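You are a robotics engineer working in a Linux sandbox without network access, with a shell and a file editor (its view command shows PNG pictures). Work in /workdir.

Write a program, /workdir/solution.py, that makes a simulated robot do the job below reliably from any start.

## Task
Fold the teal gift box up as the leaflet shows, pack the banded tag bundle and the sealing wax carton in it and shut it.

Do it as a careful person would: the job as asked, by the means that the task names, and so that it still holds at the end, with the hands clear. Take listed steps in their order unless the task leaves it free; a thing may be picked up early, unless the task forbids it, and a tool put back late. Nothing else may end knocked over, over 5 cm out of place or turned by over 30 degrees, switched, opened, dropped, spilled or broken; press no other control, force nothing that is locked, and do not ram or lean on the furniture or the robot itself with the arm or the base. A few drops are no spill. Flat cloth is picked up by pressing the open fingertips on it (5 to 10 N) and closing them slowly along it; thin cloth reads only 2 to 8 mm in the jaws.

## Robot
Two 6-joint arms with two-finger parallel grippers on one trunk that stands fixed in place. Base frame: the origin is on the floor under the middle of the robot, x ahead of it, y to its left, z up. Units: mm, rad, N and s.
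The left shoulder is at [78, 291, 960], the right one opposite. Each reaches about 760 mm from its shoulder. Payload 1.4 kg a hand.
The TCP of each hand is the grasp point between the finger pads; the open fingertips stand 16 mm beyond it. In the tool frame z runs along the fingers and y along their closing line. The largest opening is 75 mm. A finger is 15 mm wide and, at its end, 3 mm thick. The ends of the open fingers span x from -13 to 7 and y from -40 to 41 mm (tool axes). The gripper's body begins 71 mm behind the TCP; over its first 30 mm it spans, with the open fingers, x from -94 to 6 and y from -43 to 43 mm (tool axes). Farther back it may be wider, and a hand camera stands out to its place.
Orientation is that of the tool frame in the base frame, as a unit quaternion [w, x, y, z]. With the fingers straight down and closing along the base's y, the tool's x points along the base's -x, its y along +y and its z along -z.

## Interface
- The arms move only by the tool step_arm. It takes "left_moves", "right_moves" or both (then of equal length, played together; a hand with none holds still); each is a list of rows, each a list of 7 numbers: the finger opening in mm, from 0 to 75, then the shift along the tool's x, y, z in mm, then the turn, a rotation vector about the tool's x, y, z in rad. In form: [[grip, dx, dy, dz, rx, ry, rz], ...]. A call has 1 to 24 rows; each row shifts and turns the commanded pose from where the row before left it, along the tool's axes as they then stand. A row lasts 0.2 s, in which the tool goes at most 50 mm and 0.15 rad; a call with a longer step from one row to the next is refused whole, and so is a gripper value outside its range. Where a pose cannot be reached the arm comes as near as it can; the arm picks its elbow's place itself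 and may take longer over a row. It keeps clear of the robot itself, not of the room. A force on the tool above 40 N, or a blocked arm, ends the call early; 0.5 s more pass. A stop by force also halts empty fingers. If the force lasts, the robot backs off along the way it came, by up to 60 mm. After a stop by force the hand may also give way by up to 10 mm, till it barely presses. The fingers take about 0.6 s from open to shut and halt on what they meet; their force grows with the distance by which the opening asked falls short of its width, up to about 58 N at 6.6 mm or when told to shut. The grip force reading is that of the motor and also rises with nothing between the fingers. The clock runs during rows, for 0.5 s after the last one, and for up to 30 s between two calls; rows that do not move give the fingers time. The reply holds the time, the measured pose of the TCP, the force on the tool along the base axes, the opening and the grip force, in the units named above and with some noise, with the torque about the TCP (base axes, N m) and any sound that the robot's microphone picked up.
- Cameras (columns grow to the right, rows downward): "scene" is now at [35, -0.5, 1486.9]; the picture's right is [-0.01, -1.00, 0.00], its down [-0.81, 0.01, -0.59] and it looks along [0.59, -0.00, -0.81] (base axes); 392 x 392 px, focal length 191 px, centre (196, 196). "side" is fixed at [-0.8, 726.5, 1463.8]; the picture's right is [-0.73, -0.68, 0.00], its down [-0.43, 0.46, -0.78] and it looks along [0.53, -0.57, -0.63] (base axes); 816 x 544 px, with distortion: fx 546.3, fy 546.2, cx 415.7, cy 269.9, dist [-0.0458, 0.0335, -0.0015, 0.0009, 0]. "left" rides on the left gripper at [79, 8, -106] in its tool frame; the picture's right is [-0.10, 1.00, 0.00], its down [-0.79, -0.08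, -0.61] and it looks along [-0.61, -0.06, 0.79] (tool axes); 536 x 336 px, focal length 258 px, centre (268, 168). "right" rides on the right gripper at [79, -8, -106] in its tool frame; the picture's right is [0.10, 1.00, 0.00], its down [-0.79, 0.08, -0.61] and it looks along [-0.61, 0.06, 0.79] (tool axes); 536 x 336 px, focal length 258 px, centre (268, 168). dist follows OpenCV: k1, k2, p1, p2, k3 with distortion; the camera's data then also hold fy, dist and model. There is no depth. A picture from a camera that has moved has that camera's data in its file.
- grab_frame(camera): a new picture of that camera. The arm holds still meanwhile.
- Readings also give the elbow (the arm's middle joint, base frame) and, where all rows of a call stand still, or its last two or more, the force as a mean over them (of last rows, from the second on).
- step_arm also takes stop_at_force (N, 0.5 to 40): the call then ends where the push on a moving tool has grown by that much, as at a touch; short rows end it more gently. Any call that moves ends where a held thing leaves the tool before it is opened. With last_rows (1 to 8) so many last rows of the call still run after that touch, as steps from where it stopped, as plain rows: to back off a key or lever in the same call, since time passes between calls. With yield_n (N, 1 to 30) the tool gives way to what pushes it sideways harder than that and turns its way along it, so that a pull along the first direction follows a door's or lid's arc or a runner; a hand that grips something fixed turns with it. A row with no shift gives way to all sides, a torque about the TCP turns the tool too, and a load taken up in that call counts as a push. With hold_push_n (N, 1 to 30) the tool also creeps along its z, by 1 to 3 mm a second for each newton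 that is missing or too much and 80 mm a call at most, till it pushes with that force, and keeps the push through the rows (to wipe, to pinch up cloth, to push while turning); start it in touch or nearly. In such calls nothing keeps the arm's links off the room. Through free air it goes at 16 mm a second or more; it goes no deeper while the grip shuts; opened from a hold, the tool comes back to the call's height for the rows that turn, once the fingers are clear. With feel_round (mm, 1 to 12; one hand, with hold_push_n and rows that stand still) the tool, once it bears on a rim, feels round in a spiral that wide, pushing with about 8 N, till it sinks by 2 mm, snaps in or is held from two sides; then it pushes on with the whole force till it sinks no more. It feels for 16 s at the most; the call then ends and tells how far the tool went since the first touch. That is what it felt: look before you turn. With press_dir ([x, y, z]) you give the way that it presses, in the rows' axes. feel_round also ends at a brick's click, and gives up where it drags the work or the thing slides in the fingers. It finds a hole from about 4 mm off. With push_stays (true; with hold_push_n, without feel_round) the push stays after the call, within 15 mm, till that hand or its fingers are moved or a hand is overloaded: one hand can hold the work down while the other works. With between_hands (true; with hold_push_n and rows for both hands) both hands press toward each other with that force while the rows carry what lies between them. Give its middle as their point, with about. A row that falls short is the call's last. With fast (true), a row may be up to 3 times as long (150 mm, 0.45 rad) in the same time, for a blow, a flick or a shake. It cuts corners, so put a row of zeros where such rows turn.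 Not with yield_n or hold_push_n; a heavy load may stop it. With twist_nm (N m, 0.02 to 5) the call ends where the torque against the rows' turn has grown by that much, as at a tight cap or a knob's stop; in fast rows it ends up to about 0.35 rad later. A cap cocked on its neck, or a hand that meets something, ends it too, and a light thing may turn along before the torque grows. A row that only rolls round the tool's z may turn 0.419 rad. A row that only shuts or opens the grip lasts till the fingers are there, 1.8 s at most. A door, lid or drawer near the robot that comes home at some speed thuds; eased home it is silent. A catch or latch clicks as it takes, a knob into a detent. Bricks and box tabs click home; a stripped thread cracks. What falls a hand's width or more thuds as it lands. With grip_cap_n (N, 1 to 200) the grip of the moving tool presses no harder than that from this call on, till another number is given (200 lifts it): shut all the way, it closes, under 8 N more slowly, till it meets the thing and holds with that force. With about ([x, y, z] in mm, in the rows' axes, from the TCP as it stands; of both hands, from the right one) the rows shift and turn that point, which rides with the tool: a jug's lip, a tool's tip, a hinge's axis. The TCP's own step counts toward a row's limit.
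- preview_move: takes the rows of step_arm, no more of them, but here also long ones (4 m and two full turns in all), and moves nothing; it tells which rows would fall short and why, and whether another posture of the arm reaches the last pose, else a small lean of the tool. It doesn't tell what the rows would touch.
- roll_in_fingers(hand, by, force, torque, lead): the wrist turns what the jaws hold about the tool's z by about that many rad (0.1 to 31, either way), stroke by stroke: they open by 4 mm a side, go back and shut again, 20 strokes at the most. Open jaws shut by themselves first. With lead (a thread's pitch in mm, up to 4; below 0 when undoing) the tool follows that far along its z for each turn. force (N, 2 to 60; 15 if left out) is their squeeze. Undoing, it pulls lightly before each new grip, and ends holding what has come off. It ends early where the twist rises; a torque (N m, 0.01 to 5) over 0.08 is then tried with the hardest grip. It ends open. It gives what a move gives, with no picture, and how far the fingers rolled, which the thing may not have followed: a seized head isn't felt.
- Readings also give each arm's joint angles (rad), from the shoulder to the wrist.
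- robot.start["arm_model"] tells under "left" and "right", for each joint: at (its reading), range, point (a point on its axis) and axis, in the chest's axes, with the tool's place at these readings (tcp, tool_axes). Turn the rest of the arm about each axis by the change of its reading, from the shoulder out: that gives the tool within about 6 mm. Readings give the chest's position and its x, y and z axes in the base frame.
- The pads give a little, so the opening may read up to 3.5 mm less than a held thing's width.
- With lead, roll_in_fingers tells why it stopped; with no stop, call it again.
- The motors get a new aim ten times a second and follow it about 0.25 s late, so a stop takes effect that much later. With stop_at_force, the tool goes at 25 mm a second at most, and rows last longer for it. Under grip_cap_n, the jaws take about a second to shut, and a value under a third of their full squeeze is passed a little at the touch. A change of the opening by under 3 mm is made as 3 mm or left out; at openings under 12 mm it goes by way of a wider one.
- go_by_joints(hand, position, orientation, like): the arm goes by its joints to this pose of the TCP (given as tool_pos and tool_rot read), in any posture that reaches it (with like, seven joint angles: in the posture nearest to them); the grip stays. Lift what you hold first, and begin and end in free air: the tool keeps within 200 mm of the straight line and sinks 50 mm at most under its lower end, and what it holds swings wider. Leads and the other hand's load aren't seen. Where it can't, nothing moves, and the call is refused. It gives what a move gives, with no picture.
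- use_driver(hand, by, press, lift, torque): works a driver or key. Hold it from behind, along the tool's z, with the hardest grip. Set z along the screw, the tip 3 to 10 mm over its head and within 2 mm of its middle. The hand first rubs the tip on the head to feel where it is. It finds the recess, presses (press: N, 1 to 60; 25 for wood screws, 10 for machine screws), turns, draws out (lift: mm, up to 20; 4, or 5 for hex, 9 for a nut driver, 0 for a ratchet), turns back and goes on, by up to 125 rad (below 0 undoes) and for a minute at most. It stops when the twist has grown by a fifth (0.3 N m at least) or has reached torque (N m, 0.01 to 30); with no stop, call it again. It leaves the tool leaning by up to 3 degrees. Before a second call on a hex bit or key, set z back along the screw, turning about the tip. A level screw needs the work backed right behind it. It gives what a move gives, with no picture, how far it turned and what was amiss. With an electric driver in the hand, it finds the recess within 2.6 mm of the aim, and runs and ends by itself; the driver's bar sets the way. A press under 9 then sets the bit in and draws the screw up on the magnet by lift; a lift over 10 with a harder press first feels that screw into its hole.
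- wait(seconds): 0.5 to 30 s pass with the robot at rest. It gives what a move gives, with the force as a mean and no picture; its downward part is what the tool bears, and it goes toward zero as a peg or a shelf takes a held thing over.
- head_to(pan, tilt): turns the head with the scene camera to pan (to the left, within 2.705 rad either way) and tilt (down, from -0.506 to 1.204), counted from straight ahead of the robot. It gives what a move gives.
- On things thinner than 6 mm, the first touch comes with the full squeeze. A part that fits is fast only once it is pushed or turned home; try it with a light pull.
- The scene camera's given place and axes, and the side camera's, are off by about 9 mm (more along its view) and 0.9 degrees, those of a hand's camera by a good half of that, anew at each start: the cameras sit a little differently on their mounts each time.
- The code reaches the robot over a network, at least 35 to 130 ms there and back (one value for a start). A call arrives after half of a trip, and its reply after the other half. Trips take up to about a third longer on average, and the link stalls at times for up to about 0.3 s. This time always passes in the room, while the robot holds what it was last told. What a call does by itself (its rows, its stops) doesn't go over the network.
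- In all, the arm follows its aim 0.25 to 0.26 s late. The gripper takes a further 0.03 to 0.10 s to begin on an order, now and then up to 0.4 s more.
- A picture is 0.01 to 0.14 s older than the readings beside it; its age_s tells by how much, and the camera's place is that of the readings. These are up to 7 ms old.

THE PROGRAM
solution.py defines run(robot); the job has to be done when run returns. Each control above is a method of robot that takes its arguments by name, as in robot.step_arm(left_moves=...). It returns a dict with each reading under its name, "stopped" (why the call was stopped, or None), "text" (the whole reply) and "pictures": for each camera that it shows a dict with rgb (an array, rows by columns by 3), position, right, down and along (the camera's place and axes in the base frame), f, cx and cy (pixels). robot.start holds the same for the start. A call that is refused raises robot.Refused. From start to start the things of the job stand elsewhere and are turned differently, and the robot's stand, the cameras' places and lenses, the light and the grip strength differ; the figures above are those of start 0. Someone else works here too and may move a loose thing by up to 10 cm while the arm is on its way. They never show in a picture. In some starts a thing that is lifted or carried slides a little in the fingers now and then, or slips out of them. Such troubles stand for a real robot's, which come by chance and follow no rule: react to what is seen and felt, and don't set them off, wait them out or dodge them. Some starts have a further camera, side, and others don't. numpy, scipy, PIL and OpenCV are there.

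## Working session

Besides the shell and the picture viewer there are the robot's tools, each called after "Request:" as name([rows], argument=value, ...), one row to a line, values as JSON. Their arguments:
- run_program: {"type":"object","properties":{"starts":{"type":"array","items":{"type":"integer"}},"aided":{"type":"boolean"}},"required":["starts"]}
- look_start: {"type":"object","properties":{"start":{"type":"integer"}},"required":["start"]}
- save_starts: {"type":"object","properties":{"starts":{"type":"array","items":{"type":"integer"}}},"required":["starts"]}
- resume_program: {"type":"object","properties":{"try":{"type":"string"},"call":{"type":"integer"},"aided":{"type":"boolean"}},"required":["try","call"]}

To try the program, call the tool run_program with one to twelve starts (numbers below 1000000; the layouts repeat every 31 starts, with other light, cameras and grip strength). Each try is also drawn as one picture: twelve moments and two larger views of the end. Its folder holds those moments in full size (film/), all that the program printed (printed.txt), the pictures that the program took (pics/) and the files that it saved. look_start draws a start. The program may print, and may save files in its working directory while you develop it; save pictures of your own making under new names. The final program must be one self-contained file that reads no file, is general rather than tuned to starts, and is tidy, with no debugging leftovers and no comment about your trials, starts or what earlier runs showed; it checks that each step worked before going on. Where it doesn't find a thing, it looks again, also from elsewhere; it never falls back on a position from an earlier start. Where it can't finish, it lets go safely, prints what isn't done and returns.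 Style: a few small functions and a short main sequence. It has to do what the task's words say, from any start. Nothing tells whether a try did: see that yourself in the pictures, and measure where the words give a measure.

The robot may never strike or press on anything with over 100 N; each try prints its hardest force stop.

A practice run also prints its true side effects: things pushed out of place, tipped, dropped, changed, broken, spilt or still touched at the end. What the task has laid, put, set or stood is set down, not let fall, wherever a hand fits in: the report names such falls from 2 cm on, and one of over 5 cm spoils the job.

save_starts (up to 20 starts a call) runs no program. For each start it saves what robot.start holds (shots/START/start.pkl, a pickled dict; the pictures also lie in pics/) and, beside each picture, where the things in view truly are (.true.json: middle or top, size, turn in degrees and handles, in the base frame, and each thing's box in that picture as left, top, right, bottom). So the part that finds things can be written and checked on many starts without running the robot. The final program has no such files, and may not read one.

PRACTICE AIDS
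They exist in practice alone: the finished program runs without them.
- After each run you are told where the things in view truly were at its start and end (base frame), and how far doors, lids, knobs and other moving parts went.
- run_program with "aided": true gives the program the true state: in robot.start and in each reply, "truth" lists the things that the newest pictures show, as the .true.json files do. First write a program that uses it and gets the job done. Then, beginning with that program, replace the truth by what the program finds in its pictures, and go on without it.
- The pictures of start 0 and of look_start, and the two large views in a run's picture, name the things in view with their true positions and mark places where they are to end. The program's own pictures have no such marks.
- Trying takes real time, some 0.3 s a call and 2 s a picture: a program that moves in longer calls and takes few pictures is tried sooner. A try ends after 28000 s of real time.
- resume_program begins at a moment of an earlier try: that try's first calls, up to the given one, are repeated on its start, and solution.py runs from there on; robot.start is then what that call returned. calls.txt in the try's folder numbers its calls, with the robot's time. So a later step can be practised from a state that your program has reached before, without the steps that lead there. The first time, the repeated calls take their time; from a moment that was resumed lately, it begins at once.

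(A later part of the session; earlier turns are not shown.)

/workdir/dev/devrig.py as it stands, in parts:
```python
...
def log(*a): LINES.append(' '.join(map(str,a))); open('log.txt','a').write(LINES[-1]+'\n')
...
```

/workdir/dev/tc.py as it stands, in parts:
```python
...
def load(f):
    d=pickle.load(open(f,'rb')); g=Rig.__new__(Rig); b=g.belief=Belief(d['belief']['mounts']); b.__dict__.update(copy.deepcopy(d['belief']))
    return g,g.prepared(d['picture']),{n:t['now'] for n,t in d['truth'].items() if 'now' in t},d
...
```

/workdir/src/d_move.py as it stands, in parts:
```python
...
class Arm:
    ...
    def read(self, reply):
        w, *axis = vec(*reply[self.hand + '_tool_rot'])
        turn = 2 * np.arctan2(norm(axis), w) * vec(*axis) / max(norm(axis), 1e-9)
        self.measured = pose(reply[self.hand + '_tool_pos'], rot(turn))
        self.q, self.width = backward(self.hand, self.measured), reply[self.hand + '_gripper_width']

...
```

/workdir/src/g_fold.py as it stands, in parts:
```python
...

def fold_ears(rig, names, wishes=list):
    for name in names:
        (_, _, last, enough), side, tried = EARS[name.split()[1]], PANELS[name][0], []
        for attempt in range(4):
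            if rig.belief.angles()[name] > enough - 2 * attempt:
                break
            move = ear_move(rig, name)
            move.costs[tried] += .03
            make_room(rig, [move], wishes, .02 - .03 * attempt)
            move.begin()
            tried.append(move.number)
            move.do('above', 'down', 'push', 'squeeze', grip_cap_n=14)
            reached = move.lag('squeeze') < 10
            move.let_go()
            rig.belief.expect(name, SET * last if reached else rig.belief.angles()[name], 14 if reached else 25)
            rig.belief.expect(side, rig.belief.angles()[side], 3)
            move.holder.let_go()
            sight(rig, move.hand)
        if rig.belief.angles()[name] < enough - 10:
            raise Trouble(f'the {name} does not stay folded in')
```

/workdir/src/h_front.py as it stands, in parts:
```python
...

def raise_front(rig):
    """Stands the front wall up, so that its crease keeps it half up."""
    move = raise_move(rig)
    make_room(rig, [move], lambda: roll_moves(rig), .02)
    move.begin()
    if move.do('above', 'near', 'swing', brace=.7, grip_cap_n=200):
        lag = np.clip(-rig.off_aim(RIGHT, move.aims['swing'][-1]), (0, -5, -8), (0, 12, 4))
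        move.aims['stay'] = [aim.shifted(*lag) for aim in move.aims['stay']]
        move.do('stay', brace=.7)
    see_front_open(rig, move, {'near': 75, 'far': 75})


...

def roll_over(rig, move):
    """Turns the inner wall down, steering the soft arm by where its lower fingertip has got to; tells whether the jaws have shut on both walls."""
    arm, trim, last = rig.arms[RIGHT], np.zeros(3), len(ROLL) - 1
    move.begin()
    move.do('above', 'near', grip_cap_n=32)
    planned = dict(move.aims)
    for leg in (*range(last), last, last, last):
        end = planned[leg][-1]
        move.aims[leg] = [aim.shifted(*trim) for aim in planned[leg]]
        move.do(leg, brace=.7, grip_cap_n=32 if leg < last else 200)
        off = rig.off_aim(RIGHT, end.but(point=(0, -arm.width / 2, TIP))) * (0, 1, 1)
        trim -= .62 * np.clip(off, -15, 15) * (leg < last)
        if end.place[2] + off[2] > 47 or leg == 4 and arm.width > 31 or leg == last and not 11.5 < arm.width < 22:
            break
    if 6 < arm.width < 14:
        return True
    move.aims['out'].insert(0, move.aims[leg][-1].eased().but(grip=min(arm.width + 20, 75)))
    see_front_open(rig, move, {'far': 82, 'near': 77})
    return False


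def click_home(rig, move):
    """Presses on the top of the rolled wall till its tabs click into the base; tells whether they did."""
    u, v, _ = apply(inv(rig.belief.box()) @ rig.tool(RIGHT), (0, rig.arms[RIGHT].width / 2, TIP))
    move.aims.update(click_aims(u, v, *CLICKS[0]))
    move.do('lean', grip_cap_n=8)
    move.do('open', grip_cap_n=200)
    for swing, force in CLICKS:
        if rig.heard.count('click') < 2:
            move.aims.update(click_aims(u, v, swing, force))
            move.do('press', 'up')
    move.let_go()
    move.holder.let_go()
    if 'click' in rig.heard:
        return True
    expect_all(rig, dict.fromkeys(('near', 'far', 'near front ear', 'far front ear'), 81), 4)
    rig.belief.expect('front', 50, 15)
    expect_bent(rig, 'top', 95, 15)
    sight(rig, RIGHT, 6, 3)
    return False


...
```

View /workdir/runs/065_start8/film.png

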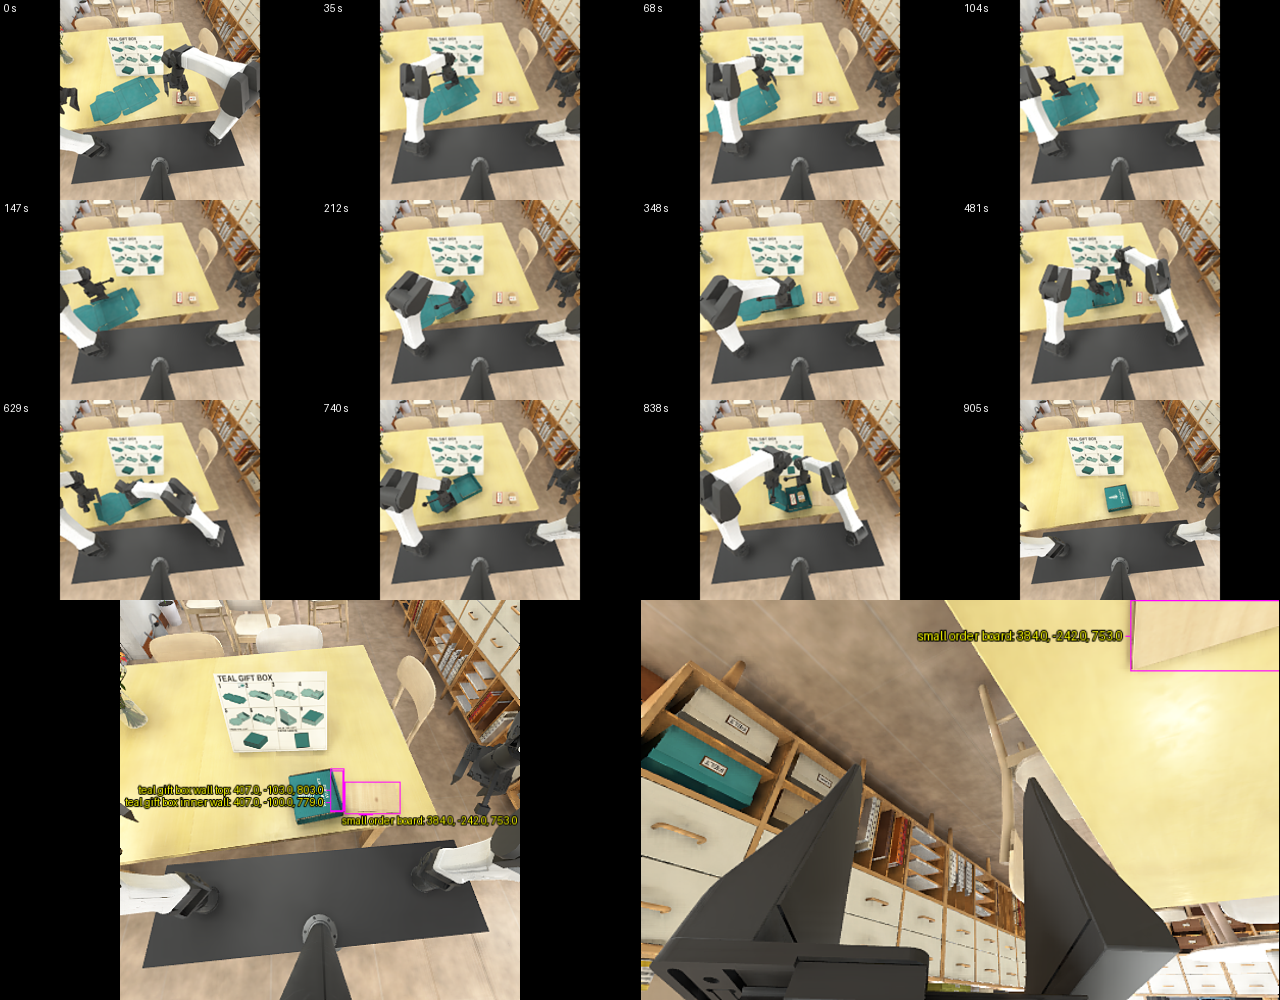

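```bash
cd /workdir; cp -r src old/src_065; for s in 0 1 3 6 8 11 13 14 19 23 27 28; do echo "$s: $(grep -h "MARK\|TROUBLE" runs/065_start$s/log.txt | awk '{ if ($4!=p) printf "%s@%s ", $4, $2; p=$4}' | sed 's/hoist_front/hoist/g; s/raise_front/raise/g; s/set_upright@[0-9]*s //g; s/roll_over/roll/g; s/click_home/click/g; s/fold_ears/ears/g; s/s / /g')"; done; for s in 0 1 3 6 8 11 13 14 19 23 27 28; do echo "--$s"; grep -h "press+up\|heard\|MARK click" runs/065_start$s/log.txt | cut -c1-110; done
```

```text
0: survey@38 fold@65 ears@496 fold@572 ears@572 hoist@624 raise@654 roll@716 click@731 lock_front@731 fold@771 pack@1032 fold@1032 ears@1032 lift_lid@1082 lower_lid@1105 shut@1137 
1: survey@37 fold@65 ears@389 fold@422 ears@422 hoist@451 raise@478 roll@542 click@559 lock_front@559 fold@598 pack@811 fold@811 ears@811 lift_lid@844 lower_lid@868 lift_lid@898 lower_lid@919 shut@949 
3: survey@37 fold@64 ears@382 fold@414 ears@414 hoist@467 raise@495 roll@580 click@596 lock_front@596 fold@634 pack@854 fold@854 ears@878 lift_lid@928 lower_lid@956 shut@988 
6: survey@38 fold@64 ears@364 fold@397 ears@397 hoist@448 raise@523 roll@586 click@600 lock_front@600 fold@640 pack@826 fold@845 ears@845 lift_lid@873 lower_lid@896 lift_lid@926 lower_lid@948 lift_lid@977 lower_lid@1000 lift_lid@1029 lower_lid@1071 lift_lid@1102 lower_lid@1126 the@1155 
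8: survey@39 fold@80 ears@399 fold@433 ears@433 hoist@483 raise@513 roll@575 click@589 lock_front@589 fold@629 pack@811 fold@811 ears@811 lift_lid@844 lower_lid@872 shut@902 
11: survey@37 fold@63 ears@469 fold@519 ears@519 hoist@546 raise@572 roll@614 click@650 roll@714 roll@759 click@772 lock_front@772 fold@811 pack@1070 fold@1070 ears@1094 lift_lid@1145 lower_lid@1173 shut@1204 
13: survey@37 fold@80 ears@345 fold@409 ears@409 hoist@437 raise@487 roll@549 click@566 lock_front@566 fold@605 pack@800 fold@800 ears@800 lift_lid@832 lower_lid@861 lift_lid@893 lower_lid@915 shut@946 
14: survey@40 fold@87 ears@438 fold@471 ears@471 hoist@525 raise@558 roll@649 click@665 lock_front@665 fold@704 the@1084 
19: survey@39 fold@82 ears@352 fold@412 ears@437 hoist@459 raise@489 roll@550 click@567 lock_front@567 fold@607 pack@846 fold@846 ears@846 lift_lid@876 lower_lid@905 shut@938 
23: survey@38 fold@87 ears@584 fold@634 ears@634 hoist@664 raise@694 roll@759 click@776 lock_front@776 fold@817 pack@1056 fold@1056 ears@1056 lift_lid@1084 lower_lid@1111 lift_lid@1142 lower_lid@1166 shut@1207 
27: survey@36 fold@87 ears@502 fold@561 ears@561 hoist@589 raise@618 roll@684 click@717 roll@807 click@837 roll@940 click@957 lock_front@957 fold@996 pack@1243 fold@1243 ears@1243 lift_lid@1276 lower_lid@1300 shut@1329 
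28: survey@40 fold@68 ears@411 fold@458 ears@458 hoist@513 raise@561 roll@626 click@659 roll@735 click@770 roll@855 click@889 roll@967 click@981 lock_front@981 fold@1023 pack@1203 fold@1203 ears@1203 lift_lid@1235 lower_lid@1264 lift_lid@1295 lower_lid@1317 shut@1353 
--0
   !370 heard: click, click
371 728s   r press+up e[-5 -12 -8] g68/0   top=82 inner=99
373 731s MARK click_home box[464 97 8]
--1
   !274 heard: click, click
275 555s   r press+up e[1 -10 -2] g68/0   inner=92 top=88 far=89
277 559s MARK click_home box[398 169 10]
--3
   !297 heard: click, click
298 592s   r press+up e[-0 -12 -5] g68/0   far=90 top=89 inner=91
300 596s MARK click_home box[369 160 20]
--6
   !314 heard: click, click
314 597s   r press+up e[-1 -9 -14] g68/0   far=89 top=83 inner=96
316 600s MARK click_home box[429 155 30]
--8
   !286 heard: click, click
286 586s   r press+up e[3 -5 -13] g68/0   inner=98 top=81
288 589s MARK click_home box[452 144 24]
--11
319 626s   r press+up e[0 -81 -6] g68/0   nfe=91 front=26 top=77 inner=51 far=90 box[398 226 -6]
320 630s   r press+up e[-11 -76 -18] g68/0   near=85 nfe=87 front=11 top=86 inner=58 far=86 box[378 229 -8]
321 633s   r press+up e[-10 -79 -20] g68/0   near=82 front=5 top=92 inner=64
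322 637s   r press+up e[-9 -78 -14] g68/0   near=80 front=8 top=88 box[372 230 -8]
323 640s   r press+up e[-14 -74 -15] g68/0   near=84 front=3 inner=66 far=81 box[357 232 -9]
324 644s   r press+up e[-26 -88 -16] g68/0   near=79 front=6 inner=63
328 650s MARK click_home 
   !390 heard: click, click
390 769s   r press+up e[1 -6 -14] g68/0   top=84 inner=96 far=89
392 772s MARK click_home box[467 119 27]
--13
   !279 heard: click, click
280 562s   r press+up e[-2 -16 -4] g68/0   top=82 inner=98 box[415 150 30]
282 566s MARK click_home box[409 153 27]
--14
   !318 heard: click, click
319 662s   r press+up e[-4 -13 -7] g68/0   inner=97 top=83
321 665s MARK click_home box[436 138 9]
--19
   !278 heard: click, click
279 563s   r press+up e[-9 -14 0] g68/0   top=82 inner=99 far=89 box[399 157 22]
281 567s MARK click_home box[395 159 19]
--23
   !406 heard: click, click
408 773s   r press+up e[-2 -14 -2] g68/0   inner=98 top=82
410 776s MARK click_home box[493 117 10]
--27
357 697s   r press+up e[-8 -18 -9] g68/0   top=58
358 700s   r press+up e[-9 -10 -19] g68/0   top=53 box[475 96 5]
359 703s   r press+up e[-8 -16 -20] g68/0   top=46 inner=115 box[474 81 6]
360 706s   r press+up e[-8 -18 -20] g68/0   top=41 front=87 inner=104 far=88 box[470 69 6]
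361 709s   r press+up e[-8 -21 -18] g68/0   nfe=86 near=85 top=32 front=63 inner=81 ffe=87 box[465 56 6]
362 713s   r press+up e[-20 -61 -19] g68/0   nfe=79 near=81 top=30 front=41 inner=69 ffe=83
366 717s MARK click_home 
409 817s   r press+up e[-3 1 -21] g68/0   top=49 inner=117 box[482 69 9]
410 820s   r press+up e[-9 -7 -21] g68/0   top=45 inner=112 far=88 box[474 51 9]
411 823s   r press+up e[-8 -12 -22] g68/0   top=40 front=87 inner=100 box[472 37 9]
412 826s   r press+up e[-12 -19 -22] g68/0   nfe=88 top=32 front=76 inner=86 box[465 23 8]
413 829s   r press+up e[-26 -49 -19] g68/0   nfe=80 near=81 front=52 inner=75 ffe=84
414 833s   r press+up e[-21 -48 -21] g68/0   front=40 inner=72 ffe=82
418 837s MARK click_home 
   !463 heard: click, click
465 953s   r press+up e[-2 -15 -6] g68/0   top=81 inner=100
467 957s MARK click_home 
--28
311 639s   r press+up e[-4 -13 -6] g68/0   top=72 inner=108
312 643s   r press+up e[-7 -10 -20] g68/0   top=62 inner=113
313 646s   r press+up e[-15 -19 -22] g68/0   top=58 inner=111 box[406 87 20]
314 649s   r press+up e[-16 -33 -19] g68/0   inner=116 far=88 box[409 77 21]
315 652s   r press+up e[-17 -38 -19] g68/0   box[407 71 21]
316 656s   r press+up e[-14 -32 -22] g68/0   front=88 top=54 inner=101 box[410 65 20]
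320 659s MARK click_home 
359 748s   r press+up e[-4 -14 -7] g68/0   top=77 inner=103
360 752s   r press+up e[-10 -12 -20] g68/0   top=68 inner=109
361 756s   r press+up e[-14 -19 -20] g68/0   top=64 inner=108 box[447 23 20]
362 759s   r press+up e[-22 -32 -19] g68/0   inner=112 far=88 box[449 13 21]
363 763s   r press+up e[-21 -38 -19] g68/0   top=62 inner=113 box[449 8 22]
364 767s   r press+up e[-18 -29 -22] g68/0   front=88 top=57 inner=97 box[451 2 22]
368 770s MARK click_home 
408 868s   r press+up e[-7 -15 -7] g68/0   top=73 inner=107
409 872s   r press+up e[-9 -13 -21] g68/0   top=64 inner=113 box[446 63 23]
410 875s   r press+up e[-14 -18 -21] g68/0   top=60 inner=108 box[449 51 22]
411 878s   r press+up e[-16 -28 -22] g68/0   box[449 41 22]
412 882s   r press+up e[-15 -35 -20] g68/0   top=58 box[451 33 23]
413 886s   r press+up e[-18 -32 -23] g68/0   top=56 inner=97 box[448 26 22]
417 889s MARK click_home 
   !455 heard: click, click
455 978s   r press+up e[-1 -10 -12] g68/0   top=79 inner=100
457 981s MARK click_home back=0 box[515 -18 24]
```

```bash
cd /workdir; for s in 0 1 3 6 8 13 14 19 23; do echo "--$s $(grep -h "roll_move" runs/065_start$s/log.txt | cut -c14-40)"; grep -h " r 4 \| r 5 \| r lean\| r open" runs/065_start$s/log.txt | cut -c10-110; done; for s in 11 27 28; do echo "--$s"; grep -h "roll_move\| r [345] \| r lean\| r open\|^   !" runs/065_start$s/log.txt | cut -c1-120 | tail -32; done
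```

```text
--0  r al12 pi-30 s0.03 c0.07 p
  r 4 e[-2 36 14] g16/31  h[-3 0 -0] near=88 top=73 inner=96 box[466 104 9]
  r 5 e[-3 30 11] g8/53  h[-3 0 -1] front=90 top=71 inner=109 far=89
  r lean e[-1 -7 -6] g11/11   box[465 98 10]
  r open e[-1 -12 -6] g69/2   box[466 93 11]
--1  r al12 pi-20 s0.07 c0.04 p
  r 4 e[3 35 14] g17/29  h[-0 -2 -0] inner=89 top=79 front=89
  r 5 e[3 31 11] g14/59  h[-1 -1 -1] inner=91 box[399 176 9]
  r 5 e[3 26 11] g9/39  h[-3 -1 -0] inner=109 top=71 far=89
  r lean e[4 -4 -7] g11/8   
  r open e[5 -9 -5] g68/2   inner=102 top=78 far=92 box[401 167 12]
--3  r al12 pi-20 s0.07 c0.04 p
  r 4 e[-2 35 12] g16/28  h[-2 -1 0] near=89 front=89 top=78 inner=90
  r 5 e[-2 29 10] g9/59  h[-5 -0 -0] nfe=90 top=71 inner=109 box[370 165 20]
  r lean e[2 -4 -9] g10/9   top=73 inner=107
  r open e[1 -10 -5] g68/3   far=92 box[372 158 22]
--6  r al12 pi-20 s0.06 c0.04 p
  r 4 e[-6 37 9] g16/35  h[-2 -1 0] front=89 top=77 inner=93
  r 5 e[-7 33 6] g10/48  h[-3 1 0] top=70 inner=108
  r lean e[1 -6 -8] g10/10   top=72
  r open e[2 -12 -4] g68/2   far=91 top=73 box[385 162 31]
--8  r al12 pi-20 s0.06 c0.04 p
  r 4 e[-3 37 8] g16/30  h[-1 -1 0] near=89 inner=89 top=79 front=89
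  r 5 e[-4 35 6] g14/60  h[-3 -0 -0] inner=90 box[409 163 23]
  r 5 e[-4 29 5] g9/50  h[-5 0 0] inner=108 top=72 far=88
  r lean e[2 -3 -8] g11/12   inner=107 top=74
  r open e[2 -8 -5] g68/3   inner=104 top=76 far=90 box[410 154 26]
--13  r al12 pi-20 s0.06 c0.04 p
  r 4 e[-2 31 21] g19/21  h[-1 -0 -0] near=86 top=45 inner=110
  r 5 e[-2 25 20] g8/50  h[-1 2 -0] near=88 front=90 top=60 inner=119
  r lean e[8 -6 -3] g10/11   box[410 158 27]
  r open e[6 -12 -3] g68/2   box[412 152 28]
--14  r al12 pi-20 s0.06 c0.04 p
  r 4 e[-3 36 14] g16/34  h[-7 -3 -0] inner=94 top=76 front=89 box[441 146 8]
  r 5 e[-4 33 12] g13/55  h[-9 -2 -0] nfe=91 inner=98 top=73
  r 5 e[-4 28 12] g8/52  h[-10 -0 -1] inner=108 box[439 143 10]
  r lean e[0 -6 -7] g11/6   
  r open e[-1 -11 -6] g68/2   inner=106 box[438 134 11]
--19  r al12 pi-20 s0.07 c0.04 p
  r 4 e[-8 42 25] g18/23  h[-2 -1 -0] near=86 front=89 top=46 inner=110
  r 5 e[-8 36 24] g9/52  h[-3 2 -0] near=88 top=66 inner=113
  r lean e[3 -5 -2] g10/9   far=90 box[395 164 19]
  r open e[1 -10 2] g68/2   top=63 inner=117 far=91 box[396 159 20]
--23  r al0 pi-30 s0.07 c0.03 pa
  r 4 e[-2 35 14] g16/32  h[-1 -0 -0] inner=89 top=79 front=89 near=89
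  r 5 e[-5 33 11] g14/54  h[-2 0 -0] inner=93 top=76 far=90 box[494 125 10]
  r 5 e[-4 28 11] g9/43  h[-2 0 -0] inner=111 top=69 front=90
  r lean e[1 -8 -4] g11/11   inner=107 top=73 box[493 120 11]
  r open e[2 -13 -3] g69/2   inner=103 top=77 box[494 113 12]
--11
   !102 stopped: stopped in row 14 (left hand): the force on the tool passed its limit at 40 N (t
  > roll_move r al0 pi0 s-0.86 c0.00 pair-0.70
313 609s   r 3 e[-17 5 -10] g41/1  h[-2 -2 0] near=86 nfe=94 front=90 top=61
314 611s   r 4 e[-12 9 28] g11/24  h[-2 -2 -0] near=88 top=81 inner=59
316 614s   r 5 e[-9 3 34] g7/48  h[-2 1 -0] nfe=90 top=97 inner=46 far=91
   !317 stopped: stopped in row 9 (right hand): the held thing left the tool; the commanded pose 
317 617s   r lean e[1 -64 3] g0/0   near=81 nfe=79 front=26 top=55 inner=37 ffe=84 box[406 220 -5]
318 622s   r open e[-1 -70 -1] g68/0   front=39 top=60 inner=40 ffe=86 box[406 224 -5]
   !319 stopped: stopped in row 21 (right hand): the arm was blocked; the commanded pose is now t
   !320 stopped: stopped in row 15 (right hand): the arm was blocked (hand on something outside);
   !321 stopped: stopped in row 16 (right hand): the arm was blocked (hand on something outside);
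   !322 stopped: stopped in row 16 (right hand): the arm was blocked (hand on something outside);
   !323 stopped: stopped in row 14 (right hand): the arm was blocked (hand on something outside);
   !324 stopped: stopped in row 16 (right hand): the arm was blocked (hand on something outside);
   !326 left hand out of reach: row 8 (row 8: joint 4 at its end (1 is at the shoulder); short by 18.0 mm and 0.
  > roll_move r al12 pi-30 s0.03 c0.07 pair0.01
  > roll_move r al12 pi-20 s0.06 c0.04 pair0.03
382 751s   r 3 e[-6 29 -2] g42/0  h[-3 -3 0] near=89 front=85 top=72 inner=57
383 754s   r 4 e[-5 35 6] g16/33  h[-3 -2 -0] nfe=90 front=89 top=80 inner=88
385 756s   r 5 e[-4 32 5] g14/55  h[-4 -0 -0] inner=90
387 759s   r 5 e[-3 26 5] g9/45  h[-7 -1 -0] top=72 inner=108 box[418 135 28]
388 760s   r lean e[3 -3 -7] g11/10   top=76 inner=104
389 764s   r open e[4 -8 -3] g68/2   top=80 inner=100 far=91 box[420 128 29]
   !390 stopped: stopped in row 21 (right hand): the arm was blocked; the commanded pose is now t
   !390 heard: click, click
   !483 stopped: stopped in row 9 (right hand): the held thing left the tool; the commanded pose 
   !553 right hand out of reac: row 1 (row 1: joint 6 at its end (1 is at the shoulder); short by 19.0 mm and 0.
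   !555 right hand out of reac: row 1 (row 1: joint 6 at its end (1 is at the shoulder); short by 34.0 mm and 0.
   !556 right hand out of reac: row 1 (row 1: joint 6 at its end (1 is at the shoulder); short by 32.0 mm and 0.
--27
  > roll_move r al12 pi-30 s0.04 c0.07 pair0.03
348 676s   r 3 e[-2 26 23] g41/1  h[0 -1 -1] nfe=93 near=80 top=5 front=91 inner=96 ffe=103
349 679s   r 4 e[2 34 42] g24/26  h[0 -1 -1] nfe=90 near=83 top=12 inner=117 ffe=90
351 681s   r 5 e[0 31 40] g16/41  h[1 0 -1] near=86 top=37 inner=119
353 684s   r 5 e[2 27 37] g8/33  h[0 -0 -1] top=56 inner=122
354 686s   r lean e[1 -12 5] g10/11   near=88 top=59 inner=121 box[470 102 3]
355 690s   r open e[2 -15 -3] g68/3   top=55 box[471 98 4]
   !358 stopped: stopped in row 13 (right hand): the arm was blocked; the commanded pose is now t
   !359 stopped: stopped in row 12 (right hand): the arm was blocked; the commanded pose is now t
   !360 stopped: stopped in row 13 (right hand): the arm was blocked; the commanded pose is now t
   !361 stopped: stopped in row 12 (right hand): the arm was blocked; the commanded pose is now t
   !362 stopped: stopped in row 15 (right hand): the arm was blocked; the commanded pose is now t
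  > roll_move r al12 pi-30 s0.03 c0.07 pair-0.01
  > roll_move r al0 pi-40 s0.06 c0.05 pair-0.03
403 802s   r 3 e[-8 21 -3] g41/0  h[-1 -1 -0] near=86 top=37 front=86 inner=95
404 805s   r 4 e[-7 23 6] g15/29  h[-2 -1 -0] top=49 front=90 inner=121
406 807s   r 5 e[-7 15 1] g8/43  h[-2 1 -1] nfe=90 near=88 top=59 box[481 80 8]
407 809s   r lean e[-2 -11 -5] g11/12   box[480 73 8]
408 812s   r open e[-2 -13 -8] g68/3   far=89
   !409 stopped: stopped in row 19 (right hand): the force on the tool passed its limit at 40 N (
   !410 stopped: stopped in row 13 (right hand): the arm was blocked; the commanded pose is now t
   !411 stopped: stopped in row 12 (right hand): the arm was blocked; the commanded pose is now t
   !412 stopped: stopped in row 13 (right hand): the arm was blocked; the commanded pose is now t
   !413 stopped: stopped in row 14 (right hand): the arm was blocked; the commanded pose is now t
   !414 stopped: stopped in row 17 (right hand): the arm was blocked; the commanded pose is now t
  > roll_move r al0 pi-40 s0.05 c0.05 pair0.04
457 934s   r 3 e[-12 13 -9] g41/2  h[1 -2 -0] near=86 top=39 front=88 inner=97
458 937s   r 4 e[-11 14 -1] g14/29  h[1 -2 -1] nfe=90 near=87 top=50 front=90 inner=121
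460 940s   r 5 e[-11 5 -7] g8/51  h[-1 -1 -1] top=60 box[483 119 10]
461 941s   r lean e[-1 -14 -6] g11/10   box[482 110 11]
462 945s   r open e[-1 -16 -9] g68/3   far=89
   !463 heard: click, click
--28
   !316 stopped: stopped in row 16 (right hand): the arm was blocked; the commanded pose is now t
  > roll_move r al12 pi-20 s0.07 c0.04 pair0.00
352 730s   r 3 e[-7 27 -2] g40/2  h[-3 -1 -0] nfe=90 near=90 front=80 top=30 inner=98
353 733s   r 4 e[-5 33 3] g15/31  h[-7 -0 -0] near=88 front=90 top=54 inner=116 box[447 55 19]
355 735s   r 5 e[-4 26 -1] g8/50  h[-9 2 -0] top=65 box[445 50 21]
356 737s   r lean e[-3 -6 -11] g10/10   box[443 45 20]
357 741s   r open e[-3 -12 -7] g68/3   top=62 inner=118 box[444 39 21]
   !360 stopped: stopped in row 18 (right hand): the arm was blocked; the commanded pose is now t
   !361 stopped: stopped in row 13 (right hand): the arm was blocked; the commanded pose is now t
   !362 stopped: stopped in row 13 (right hand): the arm was blocked; the commanded pose is now t
   !363 stopped: stopped in row 19 (right hand): the arm was blocked; the commanded pose is now t
   !364 stopped: stopped in row 16 (right hand): the arm was blocked; the commanded pose is now t
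  > roll_move r al12 pi-20 s0.07 c0.04 pair0.02
401 850s   r 3 e[-14 27 -9] g39/1  h[-3 0 -1] near=89 front=83 top=46 inner=86
402 852s   r 4 e[-12 32 2] g14/30  h[-4 1 -0] nfe=90 near=87 front=90 top=58 inner=112
404 855s   r 5 e[-12 26 -1] g8/52  h[-7 3 -0] top=68 box[443 77 21]
405 856s   r lean e[-1 -7 -7] g10/11   box[442 72 21]
406 860s   r open e[-1 -12 -5] g68/2   top=65 inner=114 box[443 67 22]
   !409 stopped: stopped in row 17 (right hand): the arm was blocked; the commanded pose is now t
   !410 stopped: stopped in row 12 (right hand): the arm was blocked; the commanded pose is now t
   !411 stopped: stopped in row 13 (right hand): the arm was blocked; the commanded pose is now t
   !412 stopped: stopped in row 17 (right hand): the arm was blocked; the commanded pose is now t
   !413 stopped: stopped in row 16 (right hand): the arm was blocked; the commanded pose is now t
  > roll_move r al12 pi-30 s0.03 c0.07 pair-0.03
449 961s   r 3 e[-14 30 -5] g40/1  h[-3 0 0] near=90 front=81 inner=89
450 964s   r 4 e[-12 34 1] g15/30  h[-6 1 0] nfe=90 near=88 front=90 top=58 inner=112 box[483 12 23]
452 967s   r 5 e[-12 26 -4] g8/48  h[-9 4 0] top=71 inner=110 far=89 box[482 8 25]
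453 968s   r lean e[-4 -6 -9] g10/11   box[479 3 24]
454 972s   r open e[-3 -12 -4] g69/2   top=66 inner=114 back=2 box[481 -3 25]
   !455 stopped: stopped in row 24 (right hand): the arm was blocked; the commanded pose is now t
   !455 heard: click, click
   !492 stopped: stopped in row 22 (left hand): the held thing left the tool; the commanded pose 
```

```bash
cd /workdir; cat > /tmp/l1.py <<'EOF'
import os,sys,pickle; os.environ['OMP_NUM_THREADS']='1'
import glob
exec(''.join(open(f).read() for f in sorted(glob.glob('/workdir/src/[a-y]_*.py'))))
def show(s,ns):
    L={e[0]:e for e in pickle.load(open(f'/workdir/runs/065_start{s}/log.pkl','rb'))}
    for n in ns:
        _,name,kw,r,a=L[n]; rows=kw.get('right_moves',[]); p=L[n-1][3]
        print(s,n,len(rows),'dt',round(r['time']-p['time'],1),'steps',[int(norm(x[1:4])) for x in rows],'F',np.round(r['right_wrist_force']),'pos',np.round(r['right_tool_pos']),str(r['stopped'])[:40], 'top',a['top'])
show(28,range(310,314)); show(28,[455,456]); show(27,[356,357,358,409,463,464,465]); show(0,[370,371]); show(1,[274,275]); show(8,[286]); show(11,[390])
EOF
python3 /tmp/l1.py; grep -n "def pushing" -A12 src/a_geo.py; grep -n "STICTION\|STIFF" src/a_geo.py
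```

```text
28 310 24 dt 5.5 steps [3, 3, 3, 3, 3, 3, 3, 3, 3, 3, 0, 5, 5, 35, 35, 34, 34, 33, 1, 1, 1, 37, 37, 37] F [-4.  0. 12.] pos [429.  29. 791.] None top 73.8
28 311 6 dt 1.8 steps [24, 24, 34, 34, 35, 22] F [-1.  8. -3.] pos [432.  30. 803.] None top 71.7
28 312 19 dt 3.2 steps [7, 3, 0, 7, 4, 41, 40, 40, 39, 38, 1, 1, 1, 38, 39, 40, 40, 40, 21] F [-2. -1.  2.] pos [428.  33. 787.] stopped in row 13 (right hand): the arm  top 62.0
28 313 19 dt 3.1 steps [28, 27, 0, 17, 5, 40, 39, 39, 38, 37, 1, 1, 1, 37, 38, 39, 39, 39, 23] F [-3. -1.  3.] pos [425.  18. 786.] stopped in row 13 (right hand): the arm  top 57.9
28 455 24 dt 6.0 steps [2, 3, 2, 2, 2, 2, 3, 3, 3, 3, 0, 12, 5, 43, 42, 42, 41, 40, 1, 1, 1, 34, 34, 34] F [ 1.  1. -1.] pos [518. -70. 794.] stopped in row 24 (right hand): the arm  top 78.8
28 456 3 dt 1.3 steps [33, 27, 27] F [-0. -0. -2.] pos [510. -54. 857.] None top 78.8
27 356 24 dt 5.5 steps [2, 2, 3, 2, 2, 2, 3, 2, 3, 3, 0, 7, 5, 36, 36, 35, 35, 34, 1, 1, 1, 40, 41, 41] F [2. 5. 9.] pos [465.  44. 793.] None top 57.1
27 357 6 dt 1.7 steps [28, 28, 35, 35, 36, 22] F [ 0.  5. -3.] pos [464.  39. 805.] None top 57.7
27 358 19 dt 3.1 steps [7, 6, 0, 5, 4, 42, 42, 41, 40, 39, 1, 1, 1, 39, 40, 41, 41, 42, 21] F [-3. -5.  4.] pos [463.  48. 797.] stopped in row 13 (right hand): the arm  top 53.4
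27 409 24 dt 4.2 steps [2, 2, 2, 2, 2, 2, 3, 3, 4, 2, 0, 5, 5, 38, 38, 38, 37, 36, 1, 1, 1, 44, 44, 44] F [4. 4. 3.] pos [492.  24. 800.] stopped in row 19 (right hand): the forc top 48.6
27 463 24 dt 5.5 steps [2, 2, 2, 2, 2, 2, 3, 3, 4, 2, 0, 4, 5, 41, 40, 40, 39, 38, 1, 1, 1, 35, 35, 35] F [ 3.  5. 10.] pos [493.  55. 800.] None top 80.6
27 464 1 dt 0.8 steps [35] F [-1.  1.  7.] pos [494.  54. 802.] None top 80.6
27 465 6 dt 1.7 steps [34, 34, 39, 40, 40, 22] F [ 2. 11. -2.] pos [496.  51. 813.] None top 80.6
0 370 24 dt 5.4 steps [3, 3, 3, 3, 3, 3, 3, 3, 3, 3, 0, 5, 5, 37, 37, 37, 36, 35, 1, 1, 1, 42, 42, 42] F [0. 4. 9.] pos [478.  30. 797.] None top 81.8
0 371 6 dt 1.8 steps [29, 29, 36, 37, 37, 22] F [-0.  6. -4.] pos [479.  28. 807.] None top 81.8
1 274 24 dt 5.4 steps [3, 3, 3, 3, 3, 3, 3, 3, 3, 3, 0, 8, 5, 33, 33, 32, 32, 31, 1, 1, 1, 34, 34, 34] F [-6. -4. 12.] pos [415.  92. 796.] None top 88.2
1 275 6 dt 1.8 steps [22, 22, 32, 33, 33, 23] F [-2.  5. -3.] pos [417.  91. 810.] None top 88.2
8 286 24 dt 4.9 steps [2, 2, 2, 2, 3, 3, 3, 2, 2, 2, 0, 4, 5, 39, 39, 38, 38, 37, 1, 1, 1, 44, 44, 44] F [-4. -4.  2.] pos [441.  92. 800.] stopped in row 22 (right hand): the arm  top 80.6
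11 390 24 dt 4.6 steps [2, 2, 3, 3, 4, 2, 3, 2, 2, 3, 0, 7, 5, 41, 41, 40, 39, 38, 1, 1, 1, 34, 34, 34] F [-3. -2.  1.] pos [469.  59. 792.] stopped in row 21 (right hand): the arm  top 83.7
139:def pushing(hand, q, point, force):
140-    """The joint angles to ask for so that a point of the tool, staying where it is at q, pushes with that force."""
141-    places, lines, T = chain(hand, q)
142-    levers = (turned(T, point) + T[..., :3, 3])[..., None, :] - places
143-    return q + (np.cross(lines, levers) * force[..., None, :]).sum(-1) / 1000 / STIFFNESS
144-
145-
146-def weight_torques(hand, q):
147-    """Roughly what the arm's weight asks of its joints (N m)."""
148-    places, lines, T = chain(hand, q)
149-    middles = np.stack([(places[..., 1, :] + places[..., 2, :]) / 2, (places[..., 2, :] + places[..., 3, :]) / 2,
150-                        places[..., 4, :], apply(T, (-44, 0, -71))], -2)
151-    borne = np.triu(np.tile(vec(1.2, 1, .5, .7) * .00981, (3, 1)))
90:STICTION = vec(4, 10, 8, 6, 6, 5) / 1000        # rad by which each joint trails its aim
91:STIFFNESS = vec(80, 80, 80, 10, 10, 10)         # N m per rad
143:    return q + (np.cross(lines, levers) * force[..., None, :]).sum(-1) / 1000 / STIFFNESS
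```

```bash
cd /workdir; sed -n '/MARK raise_front/,/ r 0 /p' runs/065_start11/log.txt | cut -c1-150 | head -30; echo ....; sed -n '/== pack/,/MARK pack/p' runs/065_start11/log.txt | cut -c1-170 | grep -v "> pinch_move\|  l above+down e\|  l grip\|  l hold"; cat src/i_pack.py
```

```text
289 572s MARK raise_front 
== set_upright
  > pinch_move l si-1 al40 pi0 fl0 ti0 s0.14 c0.00 pair0.14
293 580s look l 88/93 d[2 0 -0] E[1 10 2] W top:41/35 inner:22/28 | 
294 582s   l above+down e[-4 1 -0] g40/0   
295 584s   l grip e[-1 2 -0] g2/51   near=90 nfe=87
296 585s   l hold e[-1 2 -0] g2/34   
297 586s MARK set_upright near=81 nfe=79
== roll_over
  > roll_move r al0 pi0 s-0.86 c0.00 pair-0.70
  > pinch_move l si1 al40 pi-30 fl1 ti0 s-0.07 c0.20 pair0.00
301 591s look r 131/136 d[-0 -2 -0] E[0 11 2] W top:44/35 inner:18/28 | 
303 596s   l above+down e[-6 -5 11] g40/0   far=86
304 597s   l grip e[-1 -4 11] g2/40   far=90 ffe=86 fbe=80
305 599s   l hold e[-2 -1 6] g2/33   
306 599s look r 101/114 d[-0 1 0] E[-0 11 2] W top:47/35 inner:15/28 far:79/90 ffe:80/86 fbe:85/80 | 
307 601s   r above+near e[2 -1 1] g74/0   near=79 nfe=81 front=57 top=47 inner=36
308 603s   r 0 e[-2 2 13] g75/2  h[-1 -3 0] nfe=103 front=90 top=40 ffe=90
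....
== pack
461 914s SHIFT [589 171 46] -> [469 131 10] 
465 917s look l 32/41 d[-2 2 -0] E[3 15 1]  | 
471 928s look l 54/69 d[-0 -3 -0] E[12 12 1] W near:80/89 | box[460 120 8]
  > plan_transfer r fl0 sk0 ti0 pi-40 s0.11 c0.02 pair0.00
  > put_move r sl1 tu0 ti0 pi-40 s0.10 c0.00 pair0.00
477 936s locate carton r 0.38 [481 -153 -22] true[465 -165 764 157] 
479 938s   r above+down e[-2 -1 -1] g66/0   
480 940s   r grip e[-2 -2 -2] g41/13   carton[464 -167 764 156]
482 942s   r lift e[-4 -4 -4] g41/13   carton[462 -168 837 156]
   !483 stopped: stopped in row 9 (right hand): the held thing left the tool; the commanded pose 
  > plan_transfer r fl0 sk0 ti0 pi-40 s0.11 c0.02 pair0.00
  > put_move r sl1 tu0 ti0 pi-40 s0.10 c0.00 pair0.00
490 957s locate carton r 0.42 [479 -105 -10] true[464 -118 764 167] carton[464 -118 764 167]
492 959s   r above+down e[12 4 11] g66/0   bundle[509 -63 764 164]
493 962s   r grip e[15 6 11] g34/4   bundle[510 -66 764 169] carton[468 -103 764 169]
  > plan_transfer r fl0 sk0 ti0 pi-40 s0.10 c0.02 pair0.00
  > put_move r sl1 tu0 ti0 pi-40 s0.10 c0.00 pair0.00
501 973s locate carton r 0.42 [487 -62 -12] true[475 -75 764 168] bundle[518 -38 764 168] carton[475 -75 764 168]
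503 975s   r above+down e[7 2 11] g66/0   bundle[525 -34 764 167]
504 978s   r grip e[9 2 12] g37/0   carton[479 -68 764 169]
506 979s   r lift e[-3 -3 -6] g13/0   bundle[528 -29 764 168]
  > plan_transfer r fl0 sk0 ti0 pi-40 s0.10 c0.02 pair0.00
  > put_move r sl1 tu0 ti0 pi-40 s0.10 c0.00 pair0.00
514 991s locate carton r 0.38 [493 -76 -10] true[481 -90 764 168] carton[481 -90 764 168]
516 993s   r above+down e[-0 -0 -0] g66/0   
517 996s   r grip e[0 -1 -4] g41/12   
519 997s   r lift e[1 -1 -4] g41/13   carton[481 -90 838 168]
521 1001s look r 93/144 d[8 -3 2] E[4 14 2]  | carton[431 113 839 -84]
523 1005s   r above+down e[0 2 1] g41/13   carton[424 119 761 -83]
525 1007s look r 145/159 d[-1 1 -0] E[6 13 1]  | 
526 1007s locate carton r 0.41 [427 140 99] true[424 120 761 -83] 
  > plan_transfer r fl1 sk-28 ti6 pi40 s-0.32 c0.42 pair0.00
  > put_move r sl0 tu180 ti6 pi40 s-0.22 c0.21 pair0.00
  > draw_nearer r le20 ro90 s0.09 c0.01 pair0.09
530 1019s   r above+down+draw+free e[4 -9 -3] g0/42   bundle[483 -57 764 169] board[445 -149 753 165]
  > plan_transfer r fl1 sk-28 ti6 pi40 s-0.27 c0.39 pair0.00
  > put_move r sl0 tu180 ti6 pi40 s-0.22 c0.21 pair0.00
  > draw_nearer r le20 ro-60 s0.10 c0.01 pair0.10
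534 1030s   r above+down+draw+free e[3 -6 -4] g0/38   bundle[450 -87 764 167] board[425 -179 753 167]
  > plan_transfer r fl1 sk-15 ti6 pi40 s-0.13 c0.07 pair0.00
  > put_move r sl0 tu180 ti6 pi40 s-0.22 c0.21 pair0.00
  > draw_nearer r le20 ro-60 s0.11 c0.01 pair0.11
538 1040s   r above+down+draw+free e[-2 -2 1] g0/38   bundle[399 -115 764 157]
  > plan_transfer r fl1 sk-15 ti6 pi40 s0.06 c0.07 pair0.00
  > put_move r sl0 tu180 ti6 pi40 s-0.22 c0.21 pair0.00
543 1050s locate bundle r 0.25 [417 -107 -20] true[399 -115 764 157] 
545 1052s   r above+down e[-3 -2 -2] g75/0   
546 1055s   r grip e[-3 -1 -4] g48/14   bundle[403 -121 765 143]
548 1056s   r lift e[-2 -3 -6] g48/14   bundle[403 -121 839 143]
551 1065s look r 41/93 BAD d[0 0 0] E[7 -12 7]  | box[459 145 2] bundle[496 124 842 -82] carton[424 147 761 -88]
552 1065s look s 220/251 d[-2 22 -6] E[5 10 2]  | 
   UNREACHABLE right -0.11 [0.58 1.27 0.94 0.50 1.00 2.17]
   !553 right hand out of reac: row 1 (row 1: joint 6 at its end (1 is at the shoulder); short by 19.0 mm and 0.
554 1068s   r above+down e[1 -19 75] g48/11   
   UNREACHABLE right -0.11 [0.58 1.27 0.94 0.51 1.00 2.17]
   !555 right hand out of reac: row 1 (row 1: joint 6 at its end (1 is at the shoulder); short by 34.0 mm and 0.
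   UNREACHABLE right -0.11 [0.58 1.27 0.94 0.51 1.00 2.17]
   !556 right hand out of reac: row 1 (row 1: joint 6 at its end (1 is at the shoulder); short by 32.0 mm and 0.
557 1070s look r 67/90 d[-1 -2 1] E[5 12 2]  | bundle[497 128 761 -82]
558 1070s locate bundle r 0.37 [500 151 100] true[497 128 761 -82] 
558 1070s MARK pack 


# ---------------------------------------------------------------- packing

BOARD, THICK = 6, 16


class Item:
    """A thing to pack, known by the white paper on its top. `paper` is that paper's length and width; a band runs down the sides."""

    def __init__(self, name, width, paper, banded):
        self.name, self.width, self.paper, self.banded = name, width, vec(*paper), banded
        self.place = None

    def pattern(self, rim, floor, side):
        """Points just inside the paper's outline, and just outside each of its edges. `side` tells which flank is in view."""
        inner, outers = [], []
        for axis, sign in product((0, 1), (-1, 1)):
            z = floor + (0 if self.banded and (axis, sign) == (1, side) else THICK)
            for points, beyond in ((inner, -rim), (outers, rim)):
                edge = np.outer(np.linspace(-.8, .8, 7), self.paper / 2)
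                edge[:, axis] = sign * (self.paper[axis] / 2 + beyond)
                points.append(raised(edge, z))
        return np.vstack(inner + [raised([(0, 0)] * 4, floor + THICK)]), outers

    def locate(self, rig, picture, middle, reach, floor=BOARD):
        """The best place near `middle` in a picture, with its contrast."""
        r, _, b = cv2.split(cv2.GaussianBlur(picture['rgb'].astype(np.float32), (0, 0), .6))
        pale = np.where(np.isnan(picture['teal']), .75, np.where(picture['teal'] > .08, .55, np.clip(b / (r + 3), .5, 1)))
        eye = rig.belief.camera(picture)[:3, 3]
        for rim, steps in ((6, (4, 4, 10)), (5 if picture['name'] == 'scene' else 2.5, (1, 1, 2))):
            towards = apply(inv(flat_pose(*middle)), eye)
            side = np.sign(towards[1]) * (rim < 5 and abs(towards[1]) > 24)
            contrast, middle = best_place(rig, picture, pale, *self.pattern(rim, floor, side), *around(middle, reach, steps))
            reach = (7, 7, 12)
        return contrast, middle


def find_items(rig, items, packed):
    """Looks for the items in a scene picture, trying the palest spots but those in the box where something is packed."""
    for pan, tilt in ((None, None), (-.3, .9), (0, 1.)):
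        rig.park(*HANDS)
        if pan is not None:
            rig.take(rig.robot.head_to(pan=pan, tilt=tilt))
        picture = rig.picture('scene')
        if spot_items(rig, picture, items, packed):
            return
    raise Trouble(' or '.join(f'the {item.name}' for item in items) + ' cannot be found')


def spot_items(rig, picture, items, packed):
    cells = np.stack(np.meshgrid(np.arange(220, 880, 4), np.arange(-480, 250, 4), TABLE + BOARD + THICK), -1)[:, :, 0]
    r, _, b = (seen_at(rig, picture, image, cells, 0) for image in cv2.split(picture['rgb'].astype(np.float32)))
    pale = np.where(seen_at(rig, picture, picture['teal'], cells) < .08, np.clip(b / (r + 3), .5, 1), .6)
    blobs = gaussian_filter(pale, 3) - gaussian_filter(pale, 8)
    peaks = (blobs == maximum_filter(blobs, 9)) & (blobs > .015) & (rig.table.inside(cells) > 0)
    for spot in packed:
        peaks &= norm((cells - apply(rig.belief.box(), spot))[..., :2], axis=-1) > 40
    spots = cells[peaks][np.argsort(-blobs[peaks])[:10]]
    for item in items:
        found = [item.locate(rig, picture, (x, y, 0), (28 if item.paper[0] > 50 else 12,) * 2 + (90,)) for x, y, _ in spots]
        contrast, item.place = max(found, key=lambda one: one[0], default=(0, None))
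        if contrast < .08:
            return False
        spots = spots[norm(spots[:, :2] - item.place[:2], axis=1) > 50]
    return True


SLOTS = [(37, 4, 90), (-37, 4, 90), (0, 38, 0), (0, -30, 0)]     # pairs of places side by side in the box


def grasp(item, flip, skew, tilt, pitch, width):
    """The aim that takes an item across its width, in the frame of the floor under its middle."""
    height = 2 + 7.5 * abs(sin(pitch)) + width / 2 * abs(sin(tilt))
    return Aim((0, 0, height), hand_axes(90 + 180 * flip + skew, tilt, 90 + skew, pitch), width)


def pick_aims(rig, item, **hold):
    aim = grasp(item, width=75 if hold['skew'] else item.width + 24, **hold).seen_from(inv(rig.belief.box()) @ flat_pose(*item.place, TABLE + BOARD))
    shut = aim.but(opening=item.width, grip=0)
    return dict(above=[aim.shifted(0, 0, 66)], down=[aim.shifted(0, 0, 26), *still(aim.but(pace=10), 2)], grip=still(shut, 8),
                lift=[shut.shifted(0, 0, 12).but(pace=8), shut.shifted(0, 0, 76).but(pace=25)], free=[aim, aim, aim.shifted(0, 0, 62)])


def put_aims(item, slot, turn, **hold):
    u, v, heading = SLOTS[slot]
    aim = grasp(item, width=item.width, **{**hold, 'flip': 0, 'skew': 0}).seen_from(flat_pose(u, v, heading + turn, 2 * HALF))
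    held, loose = aim.but(grip=0), aim.but(opening=item.width + 13)
    return dict(above=[held.shifted(0, 0, 76)], down=[held.shifted(0, 0, 14).but(pace=18), *still(held.shifted(0, 0, -3).but(pace=5), 2)],
                free=[loose, loose, loose.shifted(0, 0, 20).but(pace=12), loose.shifted(0, 0, 75)])


def put_move(rig, item, slots, tilts=(0,), pitches=range(-40, 41, 10)):
    return Move(rig, RIGHT, lambda **option: put_aims(item, **option), ('base',), slot=(slots, 0), turn=((0, 180), 0), tilt=(tilts, 0), pitch=(pitches, 0))


def plan_transfer(rig, item, slots):
    """The moves that pick an item up and put it down with one and the same grip, and their lower score."""
    tilts, pitches = (0, -6, 6), range(-40, 41, 10)
    pick = Move(rig, RIGHT, lambda **hold: pick_aims(rig, item, **hold), flip=FLIPS, skew=((0, -15, 15, -28, 28), .002), tilt=(tilts, .004), pitch=(pitches, .0005))
    put = put_move(rig, item, slots, tilts, pitches)
    picks, puts = (move.scores(rig.belief.place[None]).reshape(-1, len(tilts) * len(pitches)) for move in (pick, put))
    both = np.minimum(picks.max(0), puts.max(0)) + .2 * (picks.max(0) + puts.max(0))
    grip = both.argmax()
    for move, scores in ((pick, picks), (put, puts)):
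        move.settle_on(scores[:, grip].argmax() * len(both) + grip)
    return pick, put, picks[:, grip].max(), puts[:, grip].max()


def draw_nearer(rig, item):
    """Hooks a fingertip behind an item that is out of reach and draws it toward the arm, its nearer end first."""
    frame, to_box = flat_pose(*item.place, TABLE + BOARD), inv(rig.belief.box())
    out = np.r_[item.place[:2] - SHOULDER[RIGHT][:2], 0]
    out /= norm(out)
    along, across = out @ frame[:3, :2]
    off = -20 * np.sign(along) * abs(across)
    edge = apply(frame, (off, 0, 9)) + out * min((47 + abs(off)) / (abs(along) + 1e-6), item.width / 2 / (abs(across) + 1e-6))
    heading = np.degrees(np.arctan2(out[1], out[0]))

    def build(lean, roll):
        aim = Aim(edge + out * (8 + (7 + 7 * cos(roll)) * sin(lean) / cos(lean)), hand_axes(heading + 90 + roll, lean, heading), 0, pace=10)
        end = aim.shifted(*-75 * out)
        stages = dict(above=[aim.eased(*(0, 0, 60) - 40 * out)], down=[aim.eased(0, 0, 22), aim], draw=[end],
                      free=[end.eased(0, 0, 25), end.eased(0, 0, 65)])
        return {stage: [one.seen_from(to_box) for one in aims] for stage, aims in stages.items()}
    move = Move(rig, RIGHT, build, lean=(range(20, 61, 5), .0005), roll=((-90, -60, 0, 60, 90), 0))
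    move.choose()
    move.come()
    move.do('above', 'down', 'draw', 'free')


def holds(rig, item):
    return -7 < rig.arms[RIGHT].width - item.width < 6


def pick_up(rig, item, pick):
    """Looks closely at the item and takes it; tells whether it is in the hand."""
    pick.come()
    pick.do('above', grip_cap_n=200)
    contrast, place = item.locate(rig, rig.picture(RIGHT), item.place, (24, 24, 30))
    if contrast < .1:
        return False
    item.place = place
    pick.rebuild()
    pick.do('above', 'down')
    pick.do('grip', grip_cap_n=11)
    if holds(rig, item) and pick.do('lift') and holds(rig, item):
        return True
    rig.go({RIGHT: [pick.aims['grip'][0].but(pace=15)]})
    pick.let_go()
    return False


def put_down(rig, item, put):
    """Carries the item into the box and sets it down; tells whether it is seen lying there."""
    put.rebuild()
    rig.travel(RIGHT, put.aims['above'][0], 78, gently=True)
    if not holds(rig, item):
        return False
    rig.belief.unsettle(3, 1.5)
    if not rig.look(RIGHT):
        rig.belief.unsettle(40, 12)
        rig.look('scene')
    put.do('above', 'down')
    put.let_go()
    sight(rig, RIGHT)
    u, v, heading = SLOTS[put.option['slot']]
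    middle = (*apply(rig.belief.box(), (u, v, 0))[:2], heading + rig.belief.place[2])
    return any(item.locate(rig, rig.picture(camera), middle, (24, 24, 30), 2 * HALF)[0] > .08 for camera in (RIGHT, 'scene'))


def pack(rig, wishes):
    items, packed = [Item('sealing wax carton', 42, (88, 35), False), Item('banded tag bundle', 48, (36, 48), True)], []
    make_room(rig, [put_move(rig, items[0], (slot,), pitches=(-20, 0, 20)) for slot in (0, 1)], wishes, .03)
    for _ in range(10):
        find_items(rig, items, packed)
        item = min(items, key=lambda one: norm(one.place[:2] - SHOULDER[RIGHT][:2]))
        spot = apply(inv(rig.belief.box()), (*item.place[:2], TABLE))
        if abs(spot).max() > 68:
            slots = [max(range(len(SLOTS)), key=lambda slot: norm(SLOTS[slot][:2] - packed[0][:2]))] if packed else range(len(SLOTS))
            pick, put, picking, putting = plan_transfer(rig, item, slots)
            if picking < -.04:
                draw_nearer(rig, item)
                continue
            if putting < 0 and make_room(rig, [put_move(rig, item, slots, (put.option['tilt'],), (put.option['pitch'],))], wishes):
                continue
            if not (pick_up(rig, item, pick) and put_down(rig, item, put)):
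                continue
            spot = vec(*SLOTS[put.option['slot']][:2], 0)
        items.remove(item)
        packed.append(spot)
        if not items:
            return
    raise Trouble(' and '.join(f'the {item.name}' for item in items) + ' could not be put in')
```

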